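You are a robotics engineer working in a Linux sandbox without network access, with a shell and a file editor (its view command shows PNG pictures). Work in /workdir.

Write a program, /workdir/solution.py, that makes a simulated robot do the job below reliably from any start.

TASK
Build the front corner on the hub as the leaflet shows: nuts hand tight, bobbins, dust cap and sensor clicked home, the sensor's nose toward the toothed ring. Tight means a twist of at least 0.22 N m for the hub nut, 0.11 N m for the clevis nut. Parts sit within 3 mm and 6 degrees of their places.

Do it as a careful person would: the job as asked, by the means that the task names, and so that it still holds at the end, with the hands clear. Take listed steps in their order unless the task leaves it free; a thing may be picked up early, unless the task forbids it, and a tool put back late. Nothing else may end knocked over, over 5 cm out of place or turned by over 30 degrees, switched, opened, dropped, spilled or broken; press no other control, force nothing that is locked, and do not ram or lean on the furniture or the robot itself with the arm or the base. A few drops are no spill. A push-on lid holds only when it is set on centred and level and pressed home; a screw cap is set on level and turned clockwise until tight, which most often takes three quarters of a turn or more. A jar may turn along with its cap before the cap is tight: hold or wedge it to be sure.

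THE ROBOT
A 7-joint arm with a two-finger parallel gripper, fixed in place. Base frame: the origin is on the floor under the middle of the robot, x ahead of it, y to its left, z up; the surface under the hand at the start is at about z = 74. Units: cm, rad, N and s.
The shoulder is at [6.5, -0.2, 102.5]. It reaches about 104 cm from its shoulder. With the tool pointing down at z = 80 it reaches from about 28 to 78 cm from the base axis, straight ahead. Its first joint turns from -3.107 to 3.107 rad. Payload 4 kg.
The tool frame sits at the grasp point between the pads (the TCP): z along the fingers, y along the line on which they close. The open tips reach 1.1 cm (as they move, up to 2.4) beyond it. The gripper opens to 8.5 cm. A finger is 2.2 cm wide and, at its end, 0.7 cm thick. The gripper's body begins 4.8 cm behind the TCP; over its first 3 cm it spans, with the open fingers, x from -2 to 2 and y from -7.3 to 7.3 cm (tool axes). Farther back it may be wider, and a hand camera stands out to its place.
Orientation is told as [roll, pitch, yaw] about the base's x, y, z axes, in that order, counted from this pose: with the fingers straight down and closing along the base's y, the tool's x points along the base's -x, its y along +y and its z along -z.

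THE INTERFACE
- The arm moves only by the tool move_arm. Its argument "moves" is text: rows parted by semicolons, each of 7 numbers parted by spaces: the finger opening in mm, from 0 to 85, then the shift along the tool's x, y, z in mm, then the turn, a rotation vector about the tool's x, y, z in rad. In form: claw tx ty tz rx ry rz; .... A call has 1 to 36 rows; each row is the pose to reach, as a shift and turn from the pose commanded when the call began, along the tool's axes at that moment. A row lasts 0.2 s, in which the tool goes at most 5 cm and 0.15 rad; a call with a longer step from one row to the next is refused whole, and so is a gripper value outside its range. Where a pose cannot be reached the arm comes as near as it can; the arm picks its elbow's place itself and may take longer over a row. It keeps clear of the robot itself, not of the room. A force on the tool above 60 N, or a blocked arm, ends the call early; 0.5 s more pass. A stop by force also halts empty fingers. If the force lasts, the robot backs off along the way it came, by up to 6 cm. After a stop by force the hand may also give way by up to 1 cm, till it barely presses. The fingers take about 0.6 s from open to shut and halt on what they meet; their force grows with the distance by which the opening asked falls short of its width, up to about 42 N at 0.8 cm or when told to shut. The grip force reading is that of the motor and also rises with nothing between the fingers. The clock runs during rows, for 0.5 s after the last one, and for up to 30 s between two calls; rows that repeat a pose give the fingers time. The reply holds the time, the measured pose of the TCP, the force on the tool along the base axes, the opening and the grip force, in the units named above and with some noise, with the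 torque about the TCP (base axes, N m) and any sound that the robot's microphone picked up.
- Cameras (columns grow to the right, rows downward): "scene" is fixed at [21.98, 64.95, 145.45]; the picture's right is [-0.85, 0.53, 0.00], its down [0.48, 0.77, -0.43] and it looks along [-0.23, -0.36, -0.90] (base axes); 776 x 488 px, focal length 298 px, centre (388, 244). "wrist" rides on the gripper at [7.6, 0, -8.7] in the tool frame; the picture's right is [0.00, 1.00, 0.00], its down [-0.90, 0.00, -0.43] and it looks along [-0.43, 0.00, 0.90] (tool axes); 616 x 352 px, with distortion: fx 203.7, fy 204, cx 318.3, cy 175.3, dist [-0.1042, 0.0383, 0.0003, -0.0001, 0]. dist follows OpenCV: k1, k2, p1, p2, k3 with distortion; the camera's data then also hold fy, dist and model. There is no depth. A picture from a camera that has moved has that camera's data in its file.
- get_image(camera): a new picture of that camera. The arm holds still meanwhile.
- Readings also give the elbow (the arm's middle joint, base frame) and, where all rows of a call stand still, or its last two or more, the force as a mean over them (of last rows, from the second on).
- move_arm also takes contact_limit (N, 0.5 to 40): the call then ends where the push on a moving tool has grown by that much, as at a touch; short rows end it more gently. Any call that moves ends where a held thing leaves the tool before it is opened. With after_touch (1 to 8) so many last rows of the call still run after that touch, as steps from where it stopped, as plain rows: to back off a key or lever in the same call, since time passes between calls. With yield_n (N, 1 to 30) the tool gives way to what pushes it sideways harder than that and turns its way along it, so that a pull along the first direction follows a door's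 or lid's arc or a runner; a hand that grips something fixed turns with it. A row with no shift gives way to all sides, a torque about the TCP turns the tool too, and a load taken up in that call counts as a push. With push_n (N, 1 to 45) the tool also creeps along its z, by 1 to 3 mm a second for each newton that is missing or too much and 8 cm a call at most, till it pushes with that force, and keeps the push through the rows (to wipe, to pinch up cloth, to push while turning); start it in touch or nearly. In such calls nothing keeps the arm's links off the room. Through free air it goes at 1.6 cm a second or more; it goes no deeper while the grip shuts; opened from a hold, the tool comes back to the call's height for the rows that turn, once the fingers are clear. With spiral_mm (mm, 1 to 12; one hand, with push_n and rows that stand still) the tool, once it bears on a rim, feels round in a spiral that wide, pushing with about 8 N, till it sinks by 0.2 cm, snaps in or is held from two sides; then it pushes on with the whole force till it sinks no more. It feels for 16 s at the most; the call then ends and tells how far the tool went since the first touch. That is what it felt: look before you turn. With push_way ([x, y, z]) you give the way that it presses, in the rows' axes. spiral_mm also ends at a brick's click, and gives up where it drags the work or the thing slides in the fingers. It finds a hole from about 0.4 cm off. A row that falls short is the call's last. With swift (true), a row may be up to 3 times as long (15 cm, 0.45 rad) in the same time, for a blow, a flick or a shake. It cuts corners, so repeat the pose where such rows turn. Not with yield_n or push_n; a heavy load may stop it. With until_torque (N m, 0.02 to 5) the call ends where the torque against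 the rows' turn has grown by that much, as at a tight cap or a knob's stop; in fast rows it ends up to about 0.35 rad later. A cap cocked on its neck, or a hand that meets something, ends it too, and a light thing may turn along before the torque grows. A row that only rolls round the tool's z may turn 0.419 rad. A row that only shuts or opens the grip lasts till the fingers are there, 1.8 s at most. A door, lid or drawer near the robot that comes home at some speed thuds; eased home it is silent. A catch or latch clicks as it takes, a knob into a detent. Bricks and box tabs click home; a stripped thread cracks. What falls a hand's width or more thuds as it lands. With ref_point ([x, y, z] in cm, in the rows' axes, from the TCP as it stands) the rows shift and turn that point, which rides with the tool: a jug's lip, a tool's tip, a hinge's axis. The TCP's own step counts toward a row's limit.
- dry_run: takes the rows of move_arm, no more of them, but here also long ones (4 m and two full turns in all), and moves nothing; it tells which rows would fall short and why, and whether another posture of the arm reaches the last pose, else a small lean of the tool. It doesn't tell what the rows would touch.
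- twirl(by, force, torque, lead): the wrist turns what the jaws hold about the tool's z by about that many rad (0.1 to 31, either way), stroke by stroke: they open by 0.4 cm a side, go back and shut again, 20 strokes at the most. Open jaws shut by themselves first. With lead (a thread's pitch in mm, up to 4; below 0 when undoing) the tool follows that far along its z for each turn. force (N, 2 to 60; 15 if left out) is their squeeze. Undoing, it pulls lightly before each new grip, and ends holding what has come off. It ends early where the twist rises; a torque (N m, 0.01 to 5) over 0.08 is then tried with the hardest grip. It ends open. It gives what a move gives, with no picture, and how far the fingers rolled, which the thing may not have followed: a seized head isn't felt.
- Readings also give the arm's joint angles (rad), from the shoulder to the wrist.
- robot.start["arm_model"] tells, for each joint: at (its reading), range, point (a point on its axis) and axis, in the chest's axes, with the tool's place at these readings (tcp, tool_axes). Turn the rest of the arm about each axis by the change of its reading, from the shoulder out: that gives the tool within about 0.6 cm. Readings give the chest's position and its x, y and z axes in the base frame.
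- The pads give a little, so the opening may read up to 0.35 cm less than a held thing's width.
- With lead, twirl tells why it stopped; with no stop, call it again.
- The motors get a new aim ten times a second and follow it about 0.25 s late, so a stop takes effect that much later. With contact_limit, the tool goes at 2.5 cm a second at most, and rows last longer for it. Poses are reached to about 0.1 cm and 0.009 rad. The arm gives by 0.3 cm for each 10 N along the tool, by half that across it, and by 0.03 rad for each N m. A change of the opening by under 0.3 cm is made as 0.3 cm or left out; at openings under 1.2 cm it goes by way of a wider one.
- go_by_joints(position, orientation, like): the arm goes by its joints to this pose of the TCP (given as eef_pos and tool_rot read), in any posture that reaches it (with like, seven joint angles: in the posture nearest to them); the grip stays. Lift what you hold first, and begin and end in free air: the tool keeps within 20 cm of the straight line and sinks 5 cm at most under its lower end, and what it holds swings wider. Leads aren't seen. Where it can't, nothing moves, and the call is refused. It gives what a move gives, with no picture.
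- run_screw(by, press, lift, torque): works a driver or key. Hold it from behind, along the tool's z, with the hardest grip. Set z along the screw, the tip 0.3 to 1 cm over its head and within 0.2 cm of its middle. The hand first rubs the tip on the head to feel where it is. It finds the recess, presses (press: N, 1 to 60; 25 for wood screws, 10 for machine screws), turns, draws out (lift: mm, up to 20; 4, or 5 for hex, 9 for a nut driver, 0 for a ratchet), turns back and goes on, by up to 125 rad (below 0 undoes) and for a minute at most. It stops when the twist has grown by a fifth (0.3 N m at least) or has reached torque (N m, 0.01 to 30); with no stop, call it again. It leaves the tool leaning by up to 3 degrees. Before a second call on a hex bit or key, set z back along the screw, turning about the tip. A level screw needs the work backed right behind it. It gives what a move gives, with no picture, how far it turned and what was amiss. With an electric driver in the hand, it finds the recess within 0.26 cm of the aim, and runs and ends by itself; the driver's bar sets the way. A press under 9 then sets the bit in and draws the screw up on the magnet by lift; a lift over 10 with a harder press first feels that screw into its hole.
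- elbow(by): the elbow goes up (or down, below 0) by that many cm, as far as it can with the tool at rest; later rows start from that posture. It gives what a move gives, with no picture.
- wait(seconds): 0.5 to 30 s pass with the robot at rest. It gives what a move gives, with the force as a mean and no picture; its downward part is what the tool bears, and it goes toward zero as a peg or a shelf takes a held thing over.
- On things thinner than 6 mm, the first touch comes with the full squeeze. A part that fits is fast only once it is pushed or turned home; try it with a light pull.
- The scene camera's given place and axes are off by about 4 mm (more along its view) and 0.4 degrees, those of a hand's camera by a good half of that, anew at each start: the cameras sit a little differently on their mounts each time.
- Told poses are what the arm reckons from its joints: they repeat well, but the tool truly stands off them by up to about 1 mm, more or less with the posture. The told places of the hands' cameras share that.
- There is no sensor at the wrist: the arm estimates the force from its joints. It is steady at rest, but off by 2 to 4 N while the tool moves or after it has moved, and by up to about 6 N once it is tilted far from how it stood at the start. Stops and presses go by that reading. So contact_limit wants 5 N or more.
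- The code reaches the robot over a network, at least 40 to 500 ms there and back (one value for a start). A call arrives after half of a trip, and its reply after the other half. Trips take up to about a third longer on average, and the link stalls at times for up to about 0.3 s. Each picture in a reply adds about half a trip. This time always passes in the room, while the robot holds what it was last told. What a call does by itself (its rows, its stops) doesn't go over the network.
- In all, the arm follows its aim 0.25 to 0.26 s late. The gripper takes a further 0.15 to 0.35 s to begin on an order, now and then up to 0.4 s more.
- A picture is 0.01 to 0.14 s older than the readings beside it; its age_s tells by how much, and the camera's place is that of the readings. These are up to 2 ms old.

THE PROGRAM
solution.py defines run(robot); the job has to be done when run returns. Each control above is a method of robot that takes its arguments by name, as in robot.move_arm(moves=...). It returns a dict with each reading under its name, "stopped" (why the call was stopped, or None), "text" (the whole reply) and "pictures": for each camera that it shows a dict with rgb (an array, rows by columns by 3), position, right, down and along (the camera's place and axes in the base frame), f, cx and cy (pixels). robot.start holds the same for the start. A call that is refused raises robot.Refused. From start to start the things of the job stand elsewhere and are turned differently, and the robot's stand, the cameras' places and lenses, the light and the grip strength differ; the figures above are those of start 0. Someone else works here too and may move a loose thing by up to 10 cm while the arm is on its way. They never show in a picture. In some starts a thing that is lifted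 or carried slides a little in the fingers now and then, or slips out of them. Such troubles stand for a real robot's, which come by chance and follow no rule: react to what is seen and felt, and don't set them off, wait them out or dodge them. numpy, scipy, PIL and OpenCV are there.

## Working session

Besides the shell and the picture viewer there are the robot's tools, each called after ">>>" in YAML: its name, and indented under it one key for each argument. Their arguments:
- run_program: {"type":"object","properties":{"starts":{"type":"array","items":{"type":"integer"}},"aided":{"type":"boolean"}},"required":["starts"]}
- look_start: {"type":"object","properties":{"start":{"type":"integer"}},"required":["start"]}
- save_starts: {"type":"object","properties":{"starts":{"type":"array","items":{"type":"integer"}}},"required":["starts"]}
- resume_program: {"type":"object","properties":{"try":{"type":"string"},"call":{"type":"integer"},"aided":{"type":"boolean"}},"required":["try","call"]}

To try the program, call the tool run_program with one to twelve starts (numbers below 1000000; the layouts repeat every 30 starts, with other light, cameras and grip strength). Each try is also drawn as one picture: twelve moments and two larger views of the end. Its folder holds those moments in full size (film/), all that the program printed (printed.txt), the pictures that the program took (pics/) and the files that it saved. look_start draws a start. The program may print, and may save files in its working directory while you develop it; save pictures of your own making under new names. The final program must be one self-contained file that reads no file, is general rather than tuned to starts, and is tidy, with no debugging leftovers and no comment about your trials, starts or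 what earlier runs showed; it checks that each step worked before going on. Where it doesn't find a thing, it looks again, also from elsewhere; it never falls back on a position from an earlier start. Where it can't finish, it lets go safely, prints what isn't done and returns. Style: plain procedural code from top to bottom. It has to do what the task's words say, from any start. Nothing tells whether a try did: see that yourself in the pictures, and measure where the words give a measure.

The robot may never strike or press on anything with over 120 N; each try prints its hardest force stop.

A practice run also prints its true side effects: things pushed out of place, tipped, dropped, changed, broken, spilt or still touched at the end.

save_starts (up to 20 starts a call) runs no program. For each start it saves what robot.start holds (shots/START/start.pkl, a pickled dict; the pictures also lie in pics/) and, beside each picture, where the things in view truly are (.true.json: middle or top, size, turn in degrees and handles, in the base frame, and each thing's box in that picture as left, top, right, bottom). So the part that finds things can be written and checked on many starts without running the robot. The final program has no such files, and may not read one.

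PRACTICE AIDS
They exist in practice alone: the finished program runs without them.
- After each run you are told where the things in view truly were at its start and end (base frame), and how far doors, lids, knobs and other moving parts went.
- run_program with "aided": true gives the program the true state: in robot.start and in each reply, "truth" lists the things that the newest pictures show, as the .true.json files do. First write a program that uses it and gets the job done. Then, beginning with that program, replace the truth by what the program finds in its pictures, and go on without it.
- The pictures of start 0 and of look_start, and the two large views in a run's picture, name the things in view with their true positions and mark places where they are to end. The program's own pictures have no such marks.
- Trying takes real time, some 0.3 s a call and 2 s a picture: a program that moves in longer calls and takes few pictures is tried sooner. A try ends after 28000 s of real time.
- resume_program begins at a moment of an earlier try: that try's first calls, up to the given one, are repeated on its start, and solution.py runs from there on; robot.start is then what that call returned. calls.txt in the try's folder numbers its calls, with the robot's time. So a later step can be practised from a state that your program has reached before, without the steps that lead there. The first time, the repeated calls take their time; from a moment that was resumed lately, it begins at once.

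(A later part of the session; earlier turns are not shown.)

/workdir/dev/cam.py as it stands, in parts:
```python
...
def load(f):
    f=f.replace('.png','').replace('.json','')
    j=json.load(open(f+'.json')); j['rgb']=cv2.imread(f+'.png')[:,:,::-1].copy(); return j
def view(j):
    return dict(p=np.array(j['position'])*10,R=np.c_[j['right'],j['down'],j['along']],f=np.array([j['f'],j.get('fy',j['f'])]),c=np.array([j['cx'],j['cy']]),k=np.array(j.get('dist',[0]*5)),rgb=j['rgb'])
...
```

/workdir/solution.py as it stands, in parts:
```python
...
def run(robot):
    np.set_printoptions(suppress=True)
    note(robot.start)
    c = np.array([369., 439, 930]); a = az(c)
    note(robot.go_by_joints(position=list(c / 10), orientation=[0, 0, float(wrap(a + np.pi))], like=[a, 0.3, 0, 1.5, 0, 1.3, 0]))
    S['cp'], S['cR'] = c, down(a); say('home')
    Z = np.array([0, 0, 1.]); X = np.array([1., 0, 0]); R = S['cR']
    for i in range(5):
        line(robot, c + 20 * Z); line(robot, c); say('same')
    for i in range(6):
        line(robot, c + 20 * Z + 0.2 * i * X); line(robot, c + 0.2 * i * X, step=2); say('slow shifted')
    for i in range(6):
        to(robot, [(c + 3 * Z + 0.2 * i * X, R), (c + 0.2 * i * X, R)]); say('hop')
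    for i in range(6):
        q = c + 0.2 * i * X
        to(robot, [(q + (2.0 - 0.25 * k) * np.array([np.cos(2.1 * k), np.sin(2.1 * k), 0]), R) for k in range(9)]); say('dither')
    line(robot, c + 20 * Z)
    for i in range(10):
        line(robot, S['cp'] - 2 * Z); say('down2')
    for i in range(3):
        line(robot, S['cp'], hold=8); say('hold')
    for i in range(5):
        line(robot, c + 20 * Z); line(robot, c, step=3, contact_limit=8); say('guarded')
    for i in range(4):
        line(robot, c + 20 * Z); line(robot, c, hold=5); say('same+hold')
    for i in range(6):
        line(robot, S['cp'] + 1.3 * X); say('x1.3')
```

```bash
cd /workdir
mkdir -p src; cat > src/00_head.py <<'E'
"""Builds the front corner on the hub, step by step as the leaflet shows.

Lengths are in mm and poses are 4 x 4 matrices in the base frame. Parts are found by colour and
outline in the wrist camera's pictures, and measured by fitting their edges to those pictures.
"""
import cv2
import numpy as np
from scipy.spatial.transform import Rotation

PI = np.pi
UP = np.array([0.0, 0.0, 1.0])


# ---------------------------------------------------------------- poses

def pose(p=(0, 0, 0), turn=(0, 0, 0)):
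    T = np.eye(4)
    T[:3, :3] = Rotation.from_rotvec(turn).as_matrix()
    T[:3, 3] = p
    return T


def flat(x=0.0, y=0.0, z=0.0, yaw=0.0):
    return pose((x, y, z), (0, 0, yaw))


def inv(T):
    return np.linalg.inv(T)


def apply(T, points):
    return np.asarray(points, float) @ T[:3, :3].T + T[:3, 3]


def shifted(T, by):
    return pose(by) @ T


def nudged(T, twist):
    """T shifted by twist[:3] and turned about its own origin by twist[3:], along the base axes."""
    moved = pose(turn=twist[3:]) @ T
    moved[:3, 3] = T[:3, 3] + twist[:3]
    return moved


def twist_between(A, B):
    return np.r_[B[:3, 3] - A[:3, 3], Rotation.from_matrix(B[:3, :3] @ A[:3, :3].T).as_rotvec()]


def yaw_of(T):
    return np.arctan2(T[1, 0], T[0, 0])


def lean_of(T):
    return np.arccos(np.clip(abs(T[2, 2]), 0, 1))


def wrap(angle, period=2 * PI):
    return (angle + period / 2) % period - period / 2


def heading(angle):
    return np.array([np.cos(angle), np.sin(angle), 0.0])


def norm(v):
    return np.linalg.norm(v, axis=-1)


E
cat > src/10_shapes.py <<'E'
# ---------------------------------------------------------------- outlines, as signed distances

def circle(r, cx=0.0, cy=0.0):
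    return lambda x, y: np.hypot(x - cx, y - cy) - r


def box(x0, x1, y0, y1, corner=0.0):
    def distance(x, y):
        dx = np.maximum(x0 - x, x - x1) + corner
        dy = np.maximum(y0 - y, y - y1) + corner
        return np.hypot(np.maximum(dx, 0), np.maximum(dy, 0)) + np.minimum(np.maximum(dx, dy), 0) - corner
    return distance


def repeated(shape, count, phase=0.0):
    def distance(x, y):
        r, angle = np.hypot(x, y), wrap(np.arctan2(y, x) - phase, 2 * PI / count)
        return shape(r * np.cos(angle), r * np.sin(angle))
    return distance


def mirrored(shape):
    return lambda x, y: shape(x, np.abs(y))


def joined(*shapes):
    return lambda x, y: np.min([shape(x, y) for shape in shapes], axis=0)


def cut(shape, *holes):
    return lambda x, y: np.maximum(shape(x, y), -joined(*holes)(x, y))


def ring(outer, inner):
    return cut(circle(outer), circle(inner))


def hexagon(flats):
    return repeated(lambda x, y: x - flats / 2, 6)


def taper(x0, half0, x1, half1):
    return lambda x, y: np.max([x0 - x, x - x1, np.abs(y) - np.interp(x, (x0, x1), (half0, half1))], axis=0)


def gear(root, tip, teeth):
    def distance(x, y):
        rise = np.clip(1.25 - 1.7 * np.abs(wrap(teeth * np.arctan2(y, x))) / PI, 0, 1)
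        return np.hypot(x, y) - root - (tip - root) * rise
    return distance


def outline(shape, grid, reach, cell, spacing):
    """Points along a shape's outline, and the outward normals there."""
    loops = cv2.findContours((grid < 0).astype(np.uint8), cv2.RETR_LIST, cv2.CHAIN_APPROX_NONE)[0]
    picks = [loop[np.linspace(0, len(loop), max(8, int(len(loop) * cell / spacing)), False).astype(int), 0]
             for loop in loops if len(loop) > 8]
    points = np.vstack(picks) * cell - reach
    for _ in range(4):
        x, y = points.T
        slope = np.c_[shape(x + 0.05, y) - shape(x - 0.05, y), shape(x, y + 0.05) - shape(x, y - 0.05)] / 0.1
        size = np.maximum(norm(slope), 0.3)[:, None]
        points = points - shape(x, y)[:, None] * slope / size ** 2
    return points, slope / size


def body(reach, *layers):
    """A body made of layers (outline, bottom, top, edges), all within reach of its axis.

    The edges that show in a picture: T all of the top outline, t and b the top and the bottom
    outline where they stand out against what is behind them.
    """
    cell, spacing = max(0.2, reach / 200), np.clip(reach / 40, 0.6, 1.6)
    axis = np.arange(-reach, reach + cell, cell)
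    grids, rows = [], []
    for shape, bottom, top, edges in layers:
        grids.append(shape(*np.meshgrid(axis, axis)).astype(np.float32))
        for edge in edges:
            points, normals = outline(shape, grids[-1], reach, cell, spacing)
            tags = [bottom if edge == 'b' else top, 0, edge == 'T', len(grids) - 1]
            tags = np.tile(tags, (len(points), 1))
            rows.append(np.c_[points, tags[:, 0], normals, tags[:, 1:]])
    rows = np.vstack(rows)
    return dict(layers=layers, grids=grids, reach=reach, cell=cell, points=rows[:, :3], normals=rows[:, 3:6],
                creased=rows[:, 6] > 0, layer=rows[:, 7].astype(int), height=max(layer[2] for layer in layers))


def inside(model, layer, points, margin=0.0):
    grid = model['grids'][layer]
    index = np.rint((points[..., :2] + model['reach']) / model['cell']).astype(int)
    near = np.clip(index, 0, len(grid) - 1)
    return grid[near[..., 1], near[..., 0]] + norm(index - near) * model['cell'] < margin


def pierces(model, starts, ways, near, far):
    """Which of the rays, given in the body's frame, pass through it between these distances."""
    hit = np.zeros(len(starts), bool)
    rise = np.where(np.abs(ways[:, 2]) < 1e-3, 1e-3, ways[:, 2])
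    middle = -np.sum(starts * ways, axis=1)
    span = model['reach'] + model['height']
    for layer, (_, bottom, top, _) in enumerate(model['layers']):
        a, b = (bottom + 0.03 - starts[:, 2]) / rise, (top - 0.03 - starts[:, 2]) / rise
        first = np.maximum(np.maximum(np.minimum(a, b), near), middle - span)
        last = np.minimum(np.minimum(np.maximum(a, b), far), middle + span)
        test = np.flatnonzero((last > first) & ~hit)
        steps = first[test, None] + (last - first)[test, None] * np.linspace(0, 1, 10)
        hit[test] = inside(model, layer, starts[test, None] + steps[..., None] * ways[test, None], -0.1).any(axis=1)
    return hit


E
cat > src/30_fit.py <<'E'
# ---------------------------------------------------------------- measuring in pictures

def project(view, points):
    local = apply(inv(view['camera']), points)
    depth = np.maximum(local[..., 2], 1.0)
    x, y = local[..., 0] / depth, local[..., 1] / depth
    k1, k2, p1, p2, k3 = view['dist']
    r2 = np.minimum(x * x + y * y, 9.0)
    radial = 1 + r2 * (k1 + r2 * (k2 + r2 * k3))
    bent = [x * radial + 2 * p1 * x * y + p2 * (r2 + 2 * x * x), y * radial + p1 * (r2 + 2 * y * y) + 2 * p2 * x * y]
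    return np.stack(bent, axis=-1) * view['focal'] + view['centre']


def sample(image, pixels, how=cv2.INTER_LINEAR):
    pixels = np.clip(pixels, -50, 5000).astype(np.float32)
    return cv2.remap(image, pixels[..., 0], pixels[..., 1], how)


def tip_reach(opening):
    """How far the fingertips stand out beyond the TCP; they swing on links of 57 mm."""
    return np.sqrt(57.15 ** 2 - (opening / 2 - 6) ** 2) - 32.6


def clear_of_hand(view, opening):
    """The pixels that neither the fingers nor the picture's border spoil."""
    clear = np.zeros(view['image'].shape[:2], np.uint8)
    clear[4:-4, 4:-4] = 1
    half, tip = opening / 2, tip_reach(opening)
    pad = [(11.5, half, tip), (11.5, half + 5, tip), (11.5, half + 5, tip - 39), (11.5, half, tip - 39)]
    back = [(9, half + 2, tip), (9, half + 9, tip), (10, half + 16, tip - 36), (10, half + 2, tip - 39)]
    links = [(14, half + 2, tip - 36), (15, half + 32, tip - 42), (20, 75, -55), (20, 5, -50)]
    palm = [(22, 0, -46), (22, 40, -46), (38, 75, -70), (38, 0, -70)]
    for piece in (pad, back, links, palm):
        for side in (-1, 1):
            corners = [(front * x, side * y, z) for x, y, z in piece for front in (-1, 1)]
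            hull = cv2.convexHull(np.rint(project(view, apply(view['tool'], corners))).astype(np.int32))
            cv2.fillConvexPoly(clear, hull, 0)
    return cv2.erode(clear, np.ones((3, 3), np.uint8))


def showing(model, T, view, others=()):
    """The indices of the body's edge points that this view shows."""
    points = apply(T, model['points'])
    keep = np.flatnonzero(sample(view['clear'], project(view, points)[None], cv2.INTER_NEAREST)[0])
    eye = view['camera'][:3, 3]
    local, normals = model['points'][keep], model['normals'][keep]
    ways = apply(inv(T), eye) - local
    ways /= norm(ways)[:, None]
    starts = local + 0.1 * normals
    behind = pierces(model, starts, -ways, 0.3, 3.0) & ~model['creased'][keep]
    keep = keep[~(pierces(model, starts, ways, 0.3, 4.0) | pierces(model, starts, ways, 4.0, 300) | behind)]
    for other, place in others:
        starts = apply(inv(place), points[keep])
        ways = apply(inv(place), eye) - starts
        keep = keep[~pierces(other, starts, ways / norm(ways)[:, None], 1.0, 300)]
    return keep


def edge_offsets(model, T, view, chosen, search):
    """For edge points: how many pixels off the picture's edge lies, how clear it is, and pixels per mm."""
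    points = apply(T, model['points'][chosen])
    pixels = project(view, points)
    rates = np.stack([project(view, points + 0.1 * axis) - pixels for axis in np.eye(3)], axis=2) / 0.1
    along = np.einsum('nij,nj->ni', rates, np.cross(UP, model['normals'][chosen]) @ T[:3, :3].T)
    along /= np.maximum(norm(along), 1e-6)[:, None]
    across = np.c_[-along[:, 1], along[:, 0]]
    steps = np.arange(-search - 1.5, search + 1.6, 0.5)
    line = pixels[:, None] + steps[None, :, None] * across[:, None]
    profile = np.mean([sample(view['image'], line + s * along[:, None], cv2.INTER_CUBIC) for s in (-0.7, 0, 0.7)], 0)
    slope = (profile[:, 4:] + profile[:, 3:-1] - profile[:, 1:-3] - profile[:, :-4]) / 3
    grey = slope.mean(axis=2, keepdims=True)
    slope = norm(grey + 2.0 * (slope - grey))
    left, mid, right = slope[:, :-2], slope[:, 1:-1], slope[:, 2:]
    places = steps[3:-3]
    merit = mid * (mid >= left) * (mid > right) * np.exp(-0.5 * (places / search) ** 2)
    best = np.arange(len(points)), merit.argmax(axis=1)
    bend = np.minimum(left[best] - 2 * mid[best] + right[best], -1e-6)
    offset = places[best[1]] + np.clip(0.25 * (left[best] - right[best]) / bend, -0.5, 0.5)
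    clarity = np.clip((mid[best] - 5) / 20, 0, 1) * (merit[best] > 0)
    return points, offset, clarity, np.einsum('ni,nij->nj', across, rates)


def edge_equations(model, T, view, chosen, search, origin):
    """Weighted equations for a twist of the body about origin, and the share of edges that agree."""
    points, offset, clarity, rate = edge_offsets(model, T, view, chosen, search)
    weight = np.sqrt(clarity / (1 + (offset / (0.25 * search)) ** 2)) / max(0.6, 0.15 * search)
    agree = (np.abs(offset) < 0.8) & (clarity > 0.15)
    return np.c_[rate, np.cross(points - origin, rate)] * weight[:, None], offset * weight, agree


def fit(model, T, views, slack, search=6, others=()):
    """Fits a body's pose to pictures. slack: how far each of the six freedoms may be off.

    Returns the pose and the share of its edges that are found where they should be.
    """
    start, stiffness = T, np.diag(1 / np.maximum(slack, 1e-5) ** 2)
    searches = [s for s in (24, 16, 10, 6, 4, 2.5) if s <= search for _ in range(2)] + [1.5] * 4
    for turn, reach in enumerate(searches):
        if turn in (0, len(searches) - 4):
            chosen = [showing(model, T, view, others) for view in views]
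        sets = [edge_equations(model, T, v, c, reach, T[:3, 3]) for v, c in zip(views, chosen) if len(c) > 10]
        if not sets:
            return start, 0.0
        A, b, agree = (np.concatenate(column) for column in zip(*sets))
        T = nudged(T, np.linalg.solve(A.T @ A + stiffness, A.T @ b + stiffness @ twist_between(T, start)))
    return T, agree.mean()


E
cat > dev/util.py <<'E'
import pickle, sys, glob
np.set_printoptions(suppress=True, linewidth=200, precision=2)
NOM = np.eye(4); _s, _c = 0.43077, 0.90246
NOM[:3, :3] = np.array([[0, 1, 0], [-_c, 0, -_s], [-_s, 0, _c]]).T; NOM[:3, 3] = (75.8, 0, -86.5)
def mkview(p, mount=None, off=0):
    T = np.eye(4); T[:3, :3] = Rotation.from_matrix(np.c_[p['right'], p['down'], p['along']]).as_matrix(); T[:3, 3] = np.array(p['position']) * 10 - off
    v = dict(told=T, tool=T @ inv(NOM), camera=T if mount is None else T @ mount, image=p['rgb'].astype(np.float32), focal=np.array([p['f'], p['fy']]), centre=np.array([p['cx'], p['cy']]), dist=np.array(p['dist']), tag=p.get('tag'), opening=p['width'] * 10)
    v['clear'] = clear_of_hand(v, p['width'] * 10)
    return v
def overlay(v, items, sc=3, size=None, others=()):
    px = [project(v, apply(T, m['points'][showing(m, T, v, others)])) for m, T in items]
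    allp = np.vstack(px) if px and sum(map(len, px)) else np.array([[318., 175]])
    c = (allp.min(0) + allp.max(0)) / 2
    if size is None: size = ((allp.max(0) - allp.min(0) + 20) * sc).astype(int)
    if sc is None: sc = min(6, min(np.array(size) / (allp.max(0) - allp.min(0) + 24)))
    M = np.array([[sc, 0, size[0] / 2 - c[0] * sc], [0, sc, size[1] / 2 - c[1] * sc]])
    im = cv2.warpAffine(np.clip(v['image'], 0, 255).astype(np.uint8)[:, :, ::-1].copy(), M, tuple(int(s) for s in size), flags=cv2.INTER_CUBIC)
    for k, q in enumerate(px):
        for u in q: cv2.circle(im, tuple(np.rint((u * sc + M[:, 2]) * 16).astype(int)), 10, ((0, 255, 0), (255, 255, 0), (255, 0, 255))[k % 3], -1, cv2.LINE_AA, 4)
    return im
def sheet(ims, cols, f='view/a.jpg'):
    h = max(i.shape[0] for i in ims); w = max(i.shape[1] for i in ims)
    ims = [cv2.copyMakeBorder(i, 0, h - i.shape[0], 0, w - i.shape[1], 0) for i in ims]
    while len(ims) % cols: ims.append(ims[0] * 0)
    cv2.imwrite(f, np.vstack([np.hstack(ims[i:i + cols]) for i in range(0, len(ims), cols)]), [1, 92])
E
cat > dev/dims.py <<'E'
for f in ('src/00_head.py','src/10_shapes.py','src/30_fit.py','dev/util.py'): exec(open(f).read())
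R=np.radians
DEF={
'hub':(dict(x0=-87,x1=133,hy=80,zp=8,rc=55.5,rn=6.3,Rn=56,rh=7.5,Rh=40,zc=42,Rp=73,rp=6,zq=37,rk=21,zk=47,rt=11,zt=126),
  lambda d:(140,(box(d['x0'],d['x1'],-d['hy'],d['hy']),0,d['zp'],'t'),(circle(48),8,25,''),(repeated(circle(d['rp'],d['Rp']),3),8,d['zq'],'t'),
   (cut(circle(d['rc']),repeated(circle(d['rn'],d['Rn']),6,PI/6),repeated(circle(d['rh'],d['Rh']),6)),37,d['zc'],'t'),(circle(d['rk']),42,d['zk'],'t'),(circle(15),47,115,''),(circle(d['rt']),115,d['zt'],'T'),(circle(8,109),8,96,''))),
'disc':(dict(ro=90,ri=56.3,rn=6.3,Rn=56,rh=2.3,R1=69.5,R2=76.5,R3=83.5,a1=0,a2=8.2,a3=16.9,h=5),
  lambda d:(94,(cut(ring(d['ro'],d['ri']),repeated(circle(d['rn'],d['Rn']),6,PI/6),*[repeated(circle(d['rh'],d['R%d'%k]),18,d['a%d'%k]/100) for k in (1,2,3)]),0,d['h'],'T'))),
'upright':(dict(rb=35.5,ri=29.3,x1=44.5,r1=5.2,x2=66.5,r2=7.7,x3=86.3,r3=6.3,x4=109,r4=5.4,x5=-49.8,r5=8.7,rt=13,p0=-96.8,p1=-62.6,py=34,w=19,xa=38,h=36,sx=-80,sy=22.3,sr=3.8,sh=59),
  lambda d:(126,(cut(joined(circle(d['rb']),box(-70,d['xa']+.5,-d['w'],d['w']),taper(d['xa'],d['w'],d['x4'],d['rt']),circle(d['rt'],d['x4']),box(d['p0'],d['p1'],-d['py'],d['py'],6)),circle(d['ri']),*[circle(d['r%d'%k],d['x%d'%k]) for k in range(1,6)]),12,d['h'],'T'),(mirrored(circle(d['sr'],d['sx'],d['sy'])),36,d['sh'],'t'))),
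'seal':(dict(ro=25,ri=15.5,h=7),lambda d:(28,(ring(d['ro'],d['ri']),1,d['h'],'tb'))),
'bearing':(dict(ro=27.5,ri=15.5,a=24,b=19,h=13),lambda d:(30,(ring(d['ro'],d['ri']),0,12.5,'t'),(ring(d['a'],d['b']),12,d['h'],'T'))),
'spacer':(dict(ro=19.5,ri=15.5,h=14),lambda d:(22,(ring(d['ro'],d['ri']),0,d['h'],'tb'))),
'toothed':(dict(ro=28,rr=25,ri=15.5,h=10),lambda d:(31,(cut(gear(d['rr'],d['ro'],24),circle(d['ri'])),0,d['h'],'t'))),
'hubnut':(dict(f=41,ri=14.5,h=12),lambda d:(27,(cut(hexagon(d['f']),circle(d['ri'])),0,d['h'],'T'))),
'cap':(dict(r=16,h=12),lambda d:(19,(circle(d['r']),0,d['h'],'tb'),(circle(14),12,14,'t'))),
'sensor':(dict(r=8,h=35,nx=-14,ny=4,nz=26),lambda d:(18,(circle(d['r']),12,d['h'],'tb'),(box(d['nx'],0,-d['ny'],d['ny']),18,d['nz'],'t'))),
'shim':(dict(x=15,y=33,c=5,r=4.5,hy=22.3,h=3),lambda d:(37,(cut(box(-d['x'],d['x'],-d['y'],d['y'],d['c']),mirrored(circle(d['r'],0,d['hy']))),0,d['h'],'T'))),
'nut':(dict(f=14,ri=4.3,h=11),lambda d:(11,(cut(hexagon(d['f']),circle(d['ri'])),0,d['h'],'T'))),
'clevis':(dict(x=15,y=33,c=5,r=4.5,hy=22.3,h=12,f=-45.5,a=8,b=15,w=-19),lambda d:(50,(cut(joined(box(-d['x'],d['x'],-d['y'],d['y'],d['c']),mirrored(box(d['f'],0,d['a'],d['b'],1.5)),box(d['w'],0,-12,12)),mirrored(circle(d['r'],0,d['hy']))),0,d['h'],'t'))),
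'bobbin':(dict(r=9.5,ri=3.5,h=18),lambda d:(12,(ring(d['r'],d['ri']),10,d['h'],'t'))),
}
D={k:dict(v[0]) for k,v in DEF.items()}
def build(k): return body(*DEF[k][1](D[k]))
runs=[]
for f in ('runs/005_start14/pics.pkl','runs/006_start19/pics.pkl'):
    P=pickle.load(open(f,'rb')); off=np.mean([np.array(p['position'])*10-p['tp']-p['tR']@NOM[:3,3] for p in P],0); print('off',off)
    runs.append([mkview(p,off=off) for p in P])
mount=[pose((0,0,-8)),pose()]
def at(x,y,z,yaw,dx=0): return flat(x,y,z,R(yaw))@flat(dx)
OBJ=[['hub',0,at(410,338,740,-45),range(6)],['disc',0,at(228,583,756,-37),range(6,12)],['seal',0,at(189,406,740,0),range(18,24)],['bearing',0,at(210,306,740,0),range(24,30)],
['toothed',0,at(426,137,740,-84),range(30,36)],['hubnut',0,at(503,42,740,-59),range(36,42)],['cap',0,at(508,156,740,0),range(42,48)],['sensor',0,at(566,105,745,-65,3),range(48,54)],['spacer',0,at(572,240,740,0),range(54,60)],
['shim',0,at(648,127,752,30),range(60,66)],['nut',0,at(589,-43,740,-6),range(66,72)],['clevis',0,at(774,-44,740,-119,15),range(72,78)],['upright',0,at(778,108,740,-73,-12.5),[80,81]],
['hub',1,at(366,436,740,-45),[0,1,2,3,10,11,12,13]],['upright',1,at(608,269,740,-49,-12.5),[14,15,16]],['sensor',1,at(513,201,745,-45,3),[14,15,17]],['shim',1,at(605,126,752,50),[14,15,18]]]
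M={k:build(k) for k in DEF}
used=sorted({(o[1],i) for o in OBJ for i in o[3]}); pert={u:np.zeros(6) for u in used}
lens=np.zeros((2,3))
def setcams():
    for r,i in used:
        v=runs[r][i]; v['camera']=nudged(v['told']@mount[r],pert[r,i]); v['clear']=clear_of_hand(v,v['opening'])
        v['focal']=np.array([203.7,204])*(1+lens[r,0]); v['centre']=np.array([318.3,175.3])+lens[r,1:]
setcams()
for o in OBJ:
    o[2],q=fit(M[o[0]],o[2],[runs[o[1]][i] for i in o[3]],[5,5,0,0,0,.05],search=10 if o[0]=='hub' else 4); print(o[0],o[2][:3,3],round(q,2),end='; ')
idx={}
def col(k,n): 
    if k not in idx: idx[k]=np.arange(n)+sum(len(v) for v in idx.values())
    return idx[k]
for r in (0,1): col(('m',r),6); col(('l',r),3)
for u in used: col(u,6)
for j,o in enumerate(OBJ): col(('o',j),3)
for k in D: col(k,len(D[k]))
N=sum(len(v) for v in idx.values())
for it,search in enumerate([8,6,4,4,2.5,2.5,1.5,1.5,1.5,1.5]):
    H=np.zeros((N,N)); g=np.zeros(N); Q={}
    for j,(k,r,T,ii) in enumerate(OBJ):
        m=M[k]; disp=[]
        for name in D[k]:
            d2=dict(D[k]); d2[name]+=0.02; L2=DEF[k][1](d2)[1:]; dv=np.zeros((len(m['points']),3))
            for l,(a,b) in enumerate(zip(m['layers'],L2)):
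                s=m['layer']==l
                if not s.any(): continue
                x,y,z=m['points'][s].T; n=m['normals'][s]
                sl=(a[0](x+.02*n[:,0],y+.02*n[:,1])-a[0](x,y))/.02
                dv[s]=-((b[0](x,y)-a[0](x,y))/.02/np.maximum(sl,.5))[:,None]*n+np.outer(np.isclose(z,a[2])*(b[2]-a[2])/.02,UP)
            disp.append(dv@T[:3,:3].T)
        for i in ii:
            v=runs[r][i]; c=showing(m,T,v)
            if len(c)<10: continue
            pts,off,cl,rate=edge_offsets(m,T,v,c,search)
            w=np.sqrt(cl/(1+(off/(.25*search))**2))/.6; Q.setdefault((j,k),[]).append(((abs(off)<.8)&(cl>.15)).mean())
            C=v['camera']; Jc=-np.c_[rate,np.cross(pts-C[:3,3],rate)]
            px=project(v,pts); rates=np.stack([project(v,pts+.1*a)-px for a in np.eye(3)],2)/.1
            ac=np.array([np.linalg.lstsq(a.T,b,rcond=None)[0] for a,b in zip(rates,rate)]) if it>3 else px*0
            J=np.c_[Jc[:,:3]@C[:3,:3],Jc[:,3:]@C[:3,:3],(ac*(px-v['centre'])).sum(1),ac,Jc,rate[:,:2],np.cross(pts-T[:3,3],rate)[:,2],np.stack([(rate*dv[c]).sum(1) for dv in disp],1)]*w[:,None]
            cc=np.r_[idx['m',r],idx['l',r],idx[r,i],idx['o',j],idx[k]]
            H[np.ix_(cc,cc)]+=J.T@J; g[cc]+=J.T@(off*w)
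    pr=np.full(N,1e-3); cur=np.zeros(N)
    for u in used: pr[idx[u]]=1/np.array([.3,.3,.3,.001,.001,.001])**2*(100 if it<2 else 1); cur[idx[u]]=pert[u]
    for k in D: pr[idx[k]]=(100 if it<2 else .25); cur[idx[k]]=[D[k][n]-DEF[k][0][n] for n in D[k]]
    for j in range(len(OBJ)): pr[idx['o',j][2]]=1e3
    x=np.linalg.solve(H+np.diag(pr),g-pr*cur)
    for r in (0,1): mount[r]=mount[r]@pose(x[idx['m',r]][:3],x[idx['m',r]][3:]); lens[r]+=x[idx['l',r]]
    for u in used: pert[u]+=x[idx[u]]
    for j,o in enumerate(OBJ): e=x[idx['o',j]]; o[2]=nudged(o[2],np.array([e[0],e[1],0,0,0,e[2]]))
    for k in D:
        for n,e in zip(D[k],x[idx[k]]): D[k][n]+=e
    M={k:build(k) for k in DEF}; setcams()
print()
for r in (0,1): print('mount',twist_between(pose(),mount[r])*[1,1,1,1e3,1e3,1e3],'lens',lens[r]*[100,1,1])
print('pert sd',np.std(list(pert.values()),0)*[1,1,1,1e3,1e3,1e3])
for k in D: print(k,' '.join(f'{n}={v:.2f}' for n,v in D[k].items()))
for j,o in enumerate(OBJ): print(o[0],o[2][:2,3],round(np.degrees(yaw_of(o[2])),2),np.array(Q[j,o[0]]))
pickle.dump(dict(mount=mount,pert=pert,lens=lens,OBJ=OBJ,D=D,runs=[{i:{k:x for k,x in runs[r][i].items()} for rr,i in used if rr==r and r==1} for r in (0,1)]),open('dev/dims.pkl','wb'))
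sheet([overlay(runs[o[1]][list(o[3])[0]],[(M[o[0]],o[2])],None,(350,300)) for o in OBJ[:16]],4)
E
time python3 dev/dims.py
```

```text
off [-0.   -0.76 -0.  ]
off [-0.72  0.32 -0.03]
hub [408.77 339.19 740.  ] 0.23; disc [228.15 581.94 756.  ] 0.45; seal [189.3  405.69 740.  ] 0.54; bearing [210.21 305.5  740.  ] 0.57; toothed [425.87 136.96 740.  ] 0.51; hubnut [502.27  41.8  740.  ] 0.53; cap [507.54 155.82 740.  ] 0.49; sensor [566.7  102.26 745.  ] 0.52; spacer [571.84 239.26 740.  ] 0.49; shim [647.73 127.3  752.  ] 0.61; nut [588.56 -43.42 740.  ] 0.59; clevis [765.5  -58.37 740.  ] 0.46; upright [774.36 120.01 740.  ] 0.96; hub [366.73 439.93 740.  ] 0.14; upright [599.44 278.72 740.  ] 0.5; sensor [516.14 200.56 745.  ] 0.75; shim [604.36 124.51 752.  ] 0.55; Traceback (most recent call last):
  File "/workdir/dev/dims.py", line 88, in <module>
    M={k:build(k) for k in DEF}; setcams()
         ~~~~~^^^
  File "/workdir/dev/dims.py", line 24, in build
    def build(k): return body(*DEF[k][1](D[k]))
                         ~~~~^^^^^^^^^^^^^^^^^^
  File "<string>", line 79, in body
  File "<string>", line 58, in outline
    return _nx.concatenate(arrs, 0, dtype=dtype, casting=casting)
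           ~~~~~~~~~~~~~~~^^^^^^^^^^^^^^^^^^^^^^^^^^^^^^^^^^^^^^^
ValueError: need at least one array to concatenate

real	0m5.515s
user	0m5.928s
sys	0m0.698s
```

View /workdir/view/a.jpg

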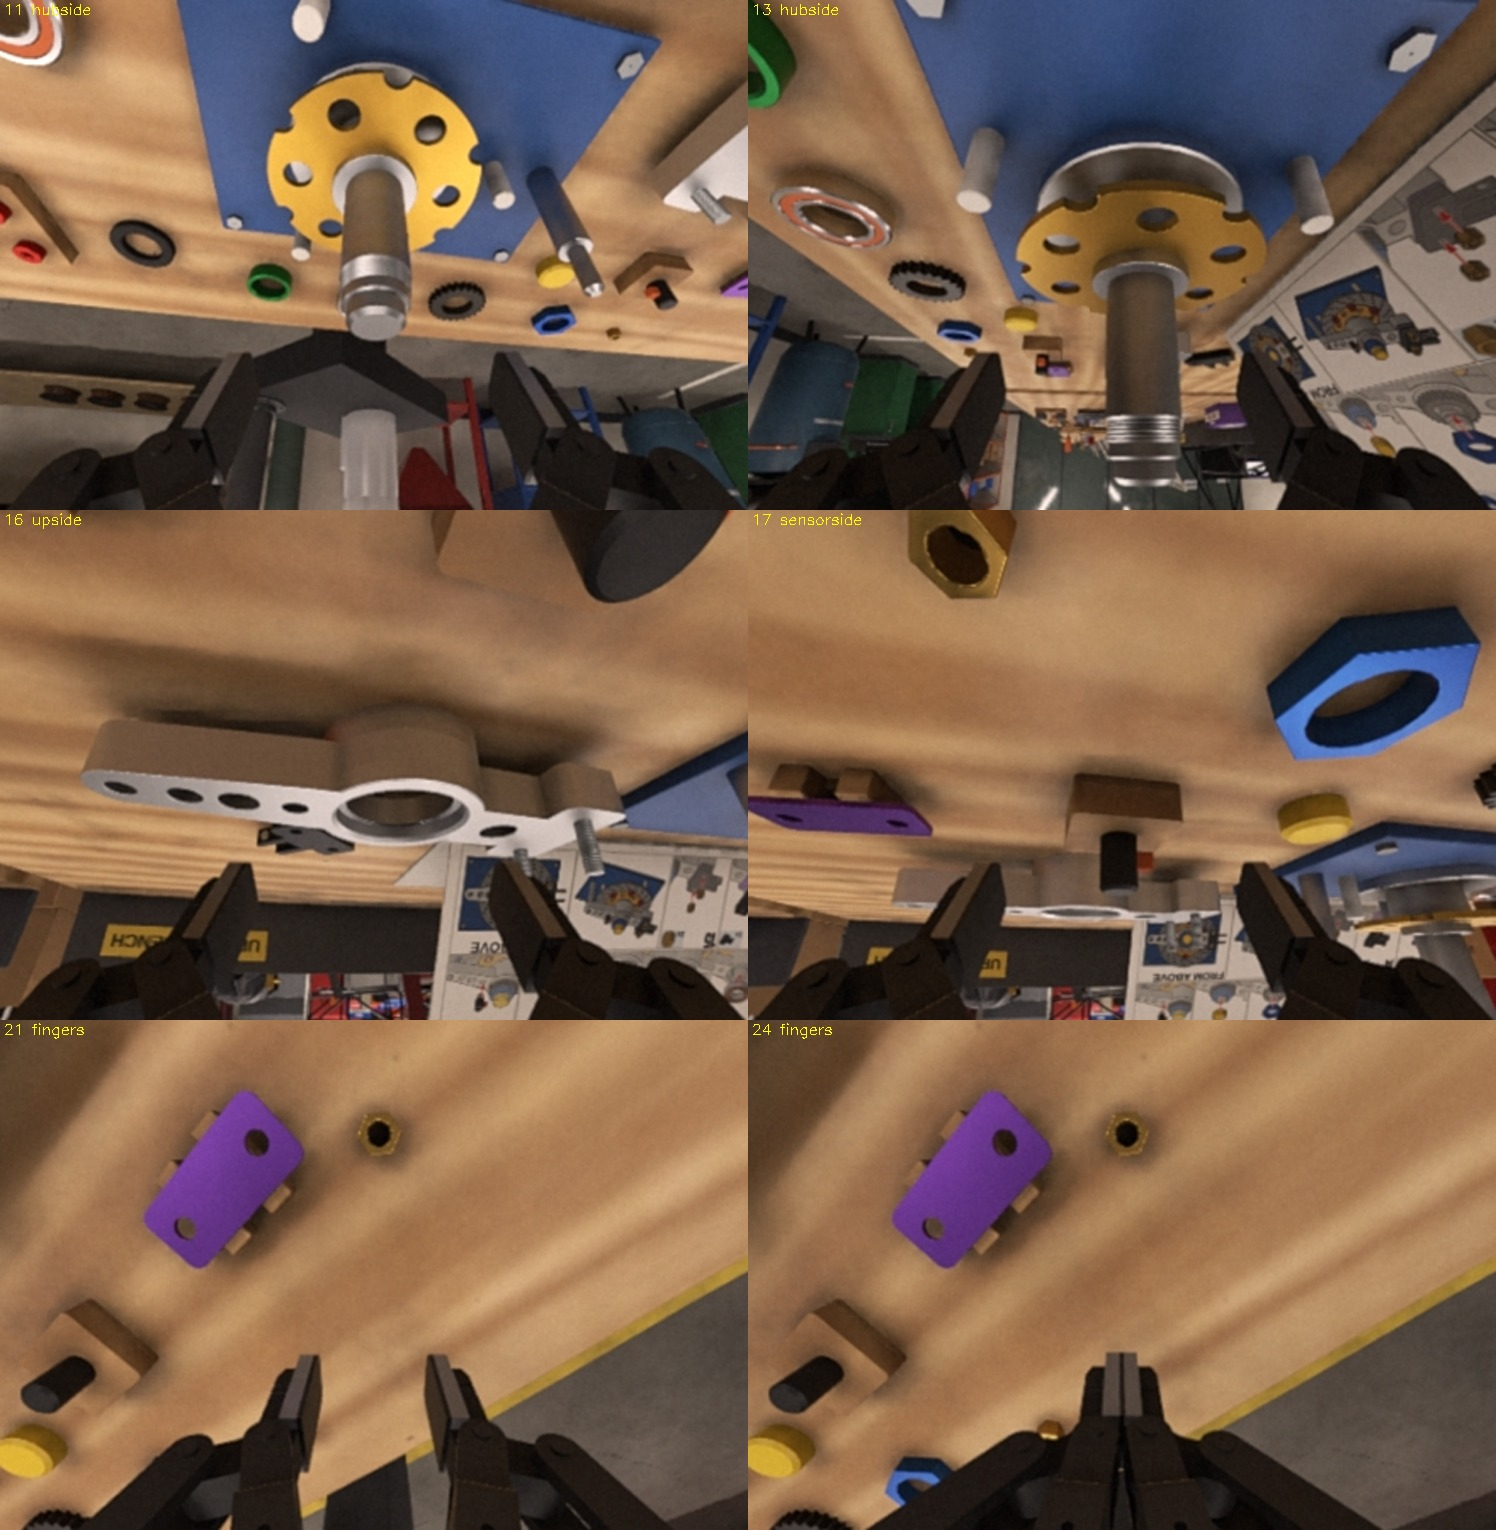

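```bash
cd /workdir
python3 - <<'E'
s=open('dev/dims.py').read()
s=s.replace("D[k][n]+=e","D[k][n]+=np.clip(e,-1,1)").replace("[8,6,4,4,2.5,2.5,1.5,1.5,1.5,1.5]","[10,10,8,8,6,6,6,4,4,4,4,2.5,2.5,2.5,1.5,1.5,1.5,1.5]").replace("(100 if it<2 else .25)","(1e5 if it<(3 if k=='hub' else 7) else 1)").replace("100 if it<2 else 1","1000 if it<9 else 1").replace("if it>3","if it>12")
s=s.replace("mount=[pose((0,0,-8)),pose()]","mount=[pose((0,2,-8)),pose()]")
open('dev/dims.py','w').write(s)
E
time python3 dev/dims.py
```

```text
off [-0.   -0.76 -0.  ]
off [-0.72  0.32 -0.03]
hub [409.  339.2 740. ] 0.23; disc [227.69 583.82 756.  ] 0.39; seal [188.51 406.9  740.  ] 0.34; bearing [209.85 306.59 740.  ] 0.35; toothed [426.01 136.99 740.  ] 0.27; hubnut [503.08  42.62 740.  ] 0.24; cap [508.16 156.81 740.  ] 0.37; sensor [567.68 103.25 745.  ] 0.36; spacer [572.85 240.65 740.  ] 0.4; shim [646.6  127.45 752.  ] 0.32; nut [589.53 -42.53 740.  ] 0.44; clevis [766.94 -57.53 740.  ] 0.45; upright [772.43 119.72 740.  ] 0.86; hub [366.73 439.93 740.  ] 0.14; upright [599.44 278.72 740.  ] 0.5; sensor [516.14 200.56 745.  ] 0.75; shim [604.36 124.51 752.  ] 0.55; 
mount [-0.02 -0.02 -7.11  3.34  3.3  -1.67] lens [-0.08 -0.56 -0.57]
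mount [-0.77 -0.81 -1.76  1.43  0.85 -0.73] lens [-0.23 -0.57 -0.79]
pert sd [0.14 0.15 0.18 0.51 0.32 0.14]
hub x0=-86.43 x1=128.78 hy=82.49 zp=7.57 rc=55.92 rn=6.34 Rn=56.51 rh=7.40 Rh=40.22 zc=45.60 Rp=76.45 rp=6.09 zq=40.33 rk=22.02 zk=52.65 rt=13.77 zt=124.76
disc ro=90.12 ri=56.42 rn=6.29 Rn=56.02 rh=2.09 R1=69.17 R2=76.17 R3=83.21 a1=0.01 a2=8.74 a3=17.47 h=4.48
upright rb=35.64 ri=29.56 x1=44.92 r1=5.22 x2=66.91 r2=7.84 x3=86.87 r3=6.33 x4=109.84 r4=5.33 x5=-50.00 r5=8.71 rt=12.95 p0=-97.00 p1=-62.87 py=34.01 w=19.11 xa=38.33 h=34.95 sx=-79.95 sy=21.97 sr=3.33 sh=59.21
seal ro=25.06 ri=15.40 h=6.56
bearing ro=26.67 ri=16.28 a=23.88 b=19.17 h=12.38
spacer ro=19.31 ri=16.11 h=13.89
toothed ro=27.97 rr=24.89 ri=15.41 h=10.03
hubnut f=40.98 ri=14.74 h=11.65
cap r=16.21 h=9.80
sensor r=7.91 h=34.03 nx=-14.47 ny=3.89 nz=26.23
shim x=15.09 y=33.07 c=5.44 r=4.29 hy=22.05 h=2.64
nut f=13.78 ri=4.14 h=10.66
clevis x=14.94 y=32.92 c=5.21 r=4.22 hy=22.01 h=11.42 f=-45.87 a=7.91 b=14.93 w=-18.98
bobbin r=9.50 ri=3.50 h=18.00
hub [409.97 338.64] -45.02 [0.83 0.93 0.84 0.85 0.84 0.85]
disc [228.04 582.05] -37.03 [1.   0.99 1.   0.99 0.99 1.  ]
seal [189.15 405.68] -0.0 [1.   1.   1.   0.99 1.   0.99]
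bearing [210.36 305.47] 0.0 [0.9  0.81 0.94 0.73 0.78 0.73]
toothed [425.91 136.89] -81.92 [0.96 1.   0.94 1.   0.94 1.  ]
hubnut [502.33  41.77] -58.61 [1. 1. 1. 1. 1. 1.]
cap [507.36 155.87] -0.0 [0.83 0.83 0.77 0.87 0.8  0.81]
sensor [566.69 101.91] -63.99 [0.96 0.98 0.99 0.96 0.98 1.  ]
spacer [571.82 239.23] -0.0 [0.95 0.9  0.93 0.92 0.95 0.87]
shim [647.55 126.99] 30.02 [1. 1. 1. 1. 1. 1.]
nut [588.3  -43.75] -6.01 [1.   0.82 1.   0.92 1.   0.94]
clevis [765.23 -58.7 ] -118.57 [0.97 0.98 0.99 0.96 0.92 0.87]
upright [774.14 119.28] -72.86 [0.98 0.99]
hub [375.03 445.55] -44.99 [0.87 0.86 0.87 0.83 0.8  0.77 0.93 0.94]
upright [599.48 278.78] -49.2 [0.99 1.   0.93]
sensor [515.57 199.03] -44.97 [0.99 0.84]
shim [605.34 125.36] 49.5 [1. 1.]
real	0m16.914s
user	0m24.075s
sys	0m0.618s
```

```bash
cd /workdir
cat > dev/t1.py <<'E'
for f in ('src/00_head.py','src/10_shapes.py','src/30_fit.py','dev/util.py'): exec(open(f).read())
Z=pickle.load(open('dev/dims.pkl','rb')); V=Z['runs'][1]; O=Z['OBJ']
def side(v,c,half,z0,z1,res,u=None):
    d=c-v['camera'][:3,3]
    if u is None: u=np.array([-d[1],d[0],0])/np.hypot(*d[:2])
    X,Zs=np.meshgrid(np.arange(-half,half+1e-6,res),np.arange(z1,z0-1e-6,-res))
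    P=np.array([c[0],c[1],740])+X[...,None]*u+Zs[...,None]*UP
    im=np.clip(sample(v['image'],project(v,P),cv2.INTER_CUBIC),0,255).astype(np.uint8)[:,:,::-1].copy()
    for z in range(int(np.ceil(z0/5)*5),z1+1,5):
        if z%10==0: cv2.putText(im,str(z),(0,int((z1-z)/res)+4),0,.4,(0,255,255))
        for x in range(-(half//5)*5,half+1,5): cv2.circle(im,(int(round((x+half)/res)),int(round((z1-z)/res))),1,(0,255,0) if x else (0,0,255),-1)
    return im
H=O[13][2]; U=O[14][2]; Se=O[15][2]
a=side(V[13],H[:3,3],30,30,135,.15); b=side(V[11],apply(H,(110,0,0)),15,30,135,.15); b2=side(V[10],apply(H,(110,0,0)),15,30,135,.15)
c=side(V[17],Se[:3,3],20,0,45,.13); 
d=side(V[17],np.array([440.3,256.5,0]),20,-10,30,.13)
e=side(V[16],apply(U,(0,-19,0)),125,-10,62,.2,U[:3,0])
top=np.zeros((701,1251,3),np.uint8); x=0
for i in (a,b,b2): top[:i.shape[0],x:x+i.shape[1]]=i; x+=i.shape[1]
top[:c.shape[0],x:x+c.shape[1]]=c; top[360:360+d.shape[0],x:x+d.shape[1]]=d
cv2.imwrite('view/b.jpg',np.vstack([top,e]))
E
python3 dev/t1.py
```

```text
(no output)
```

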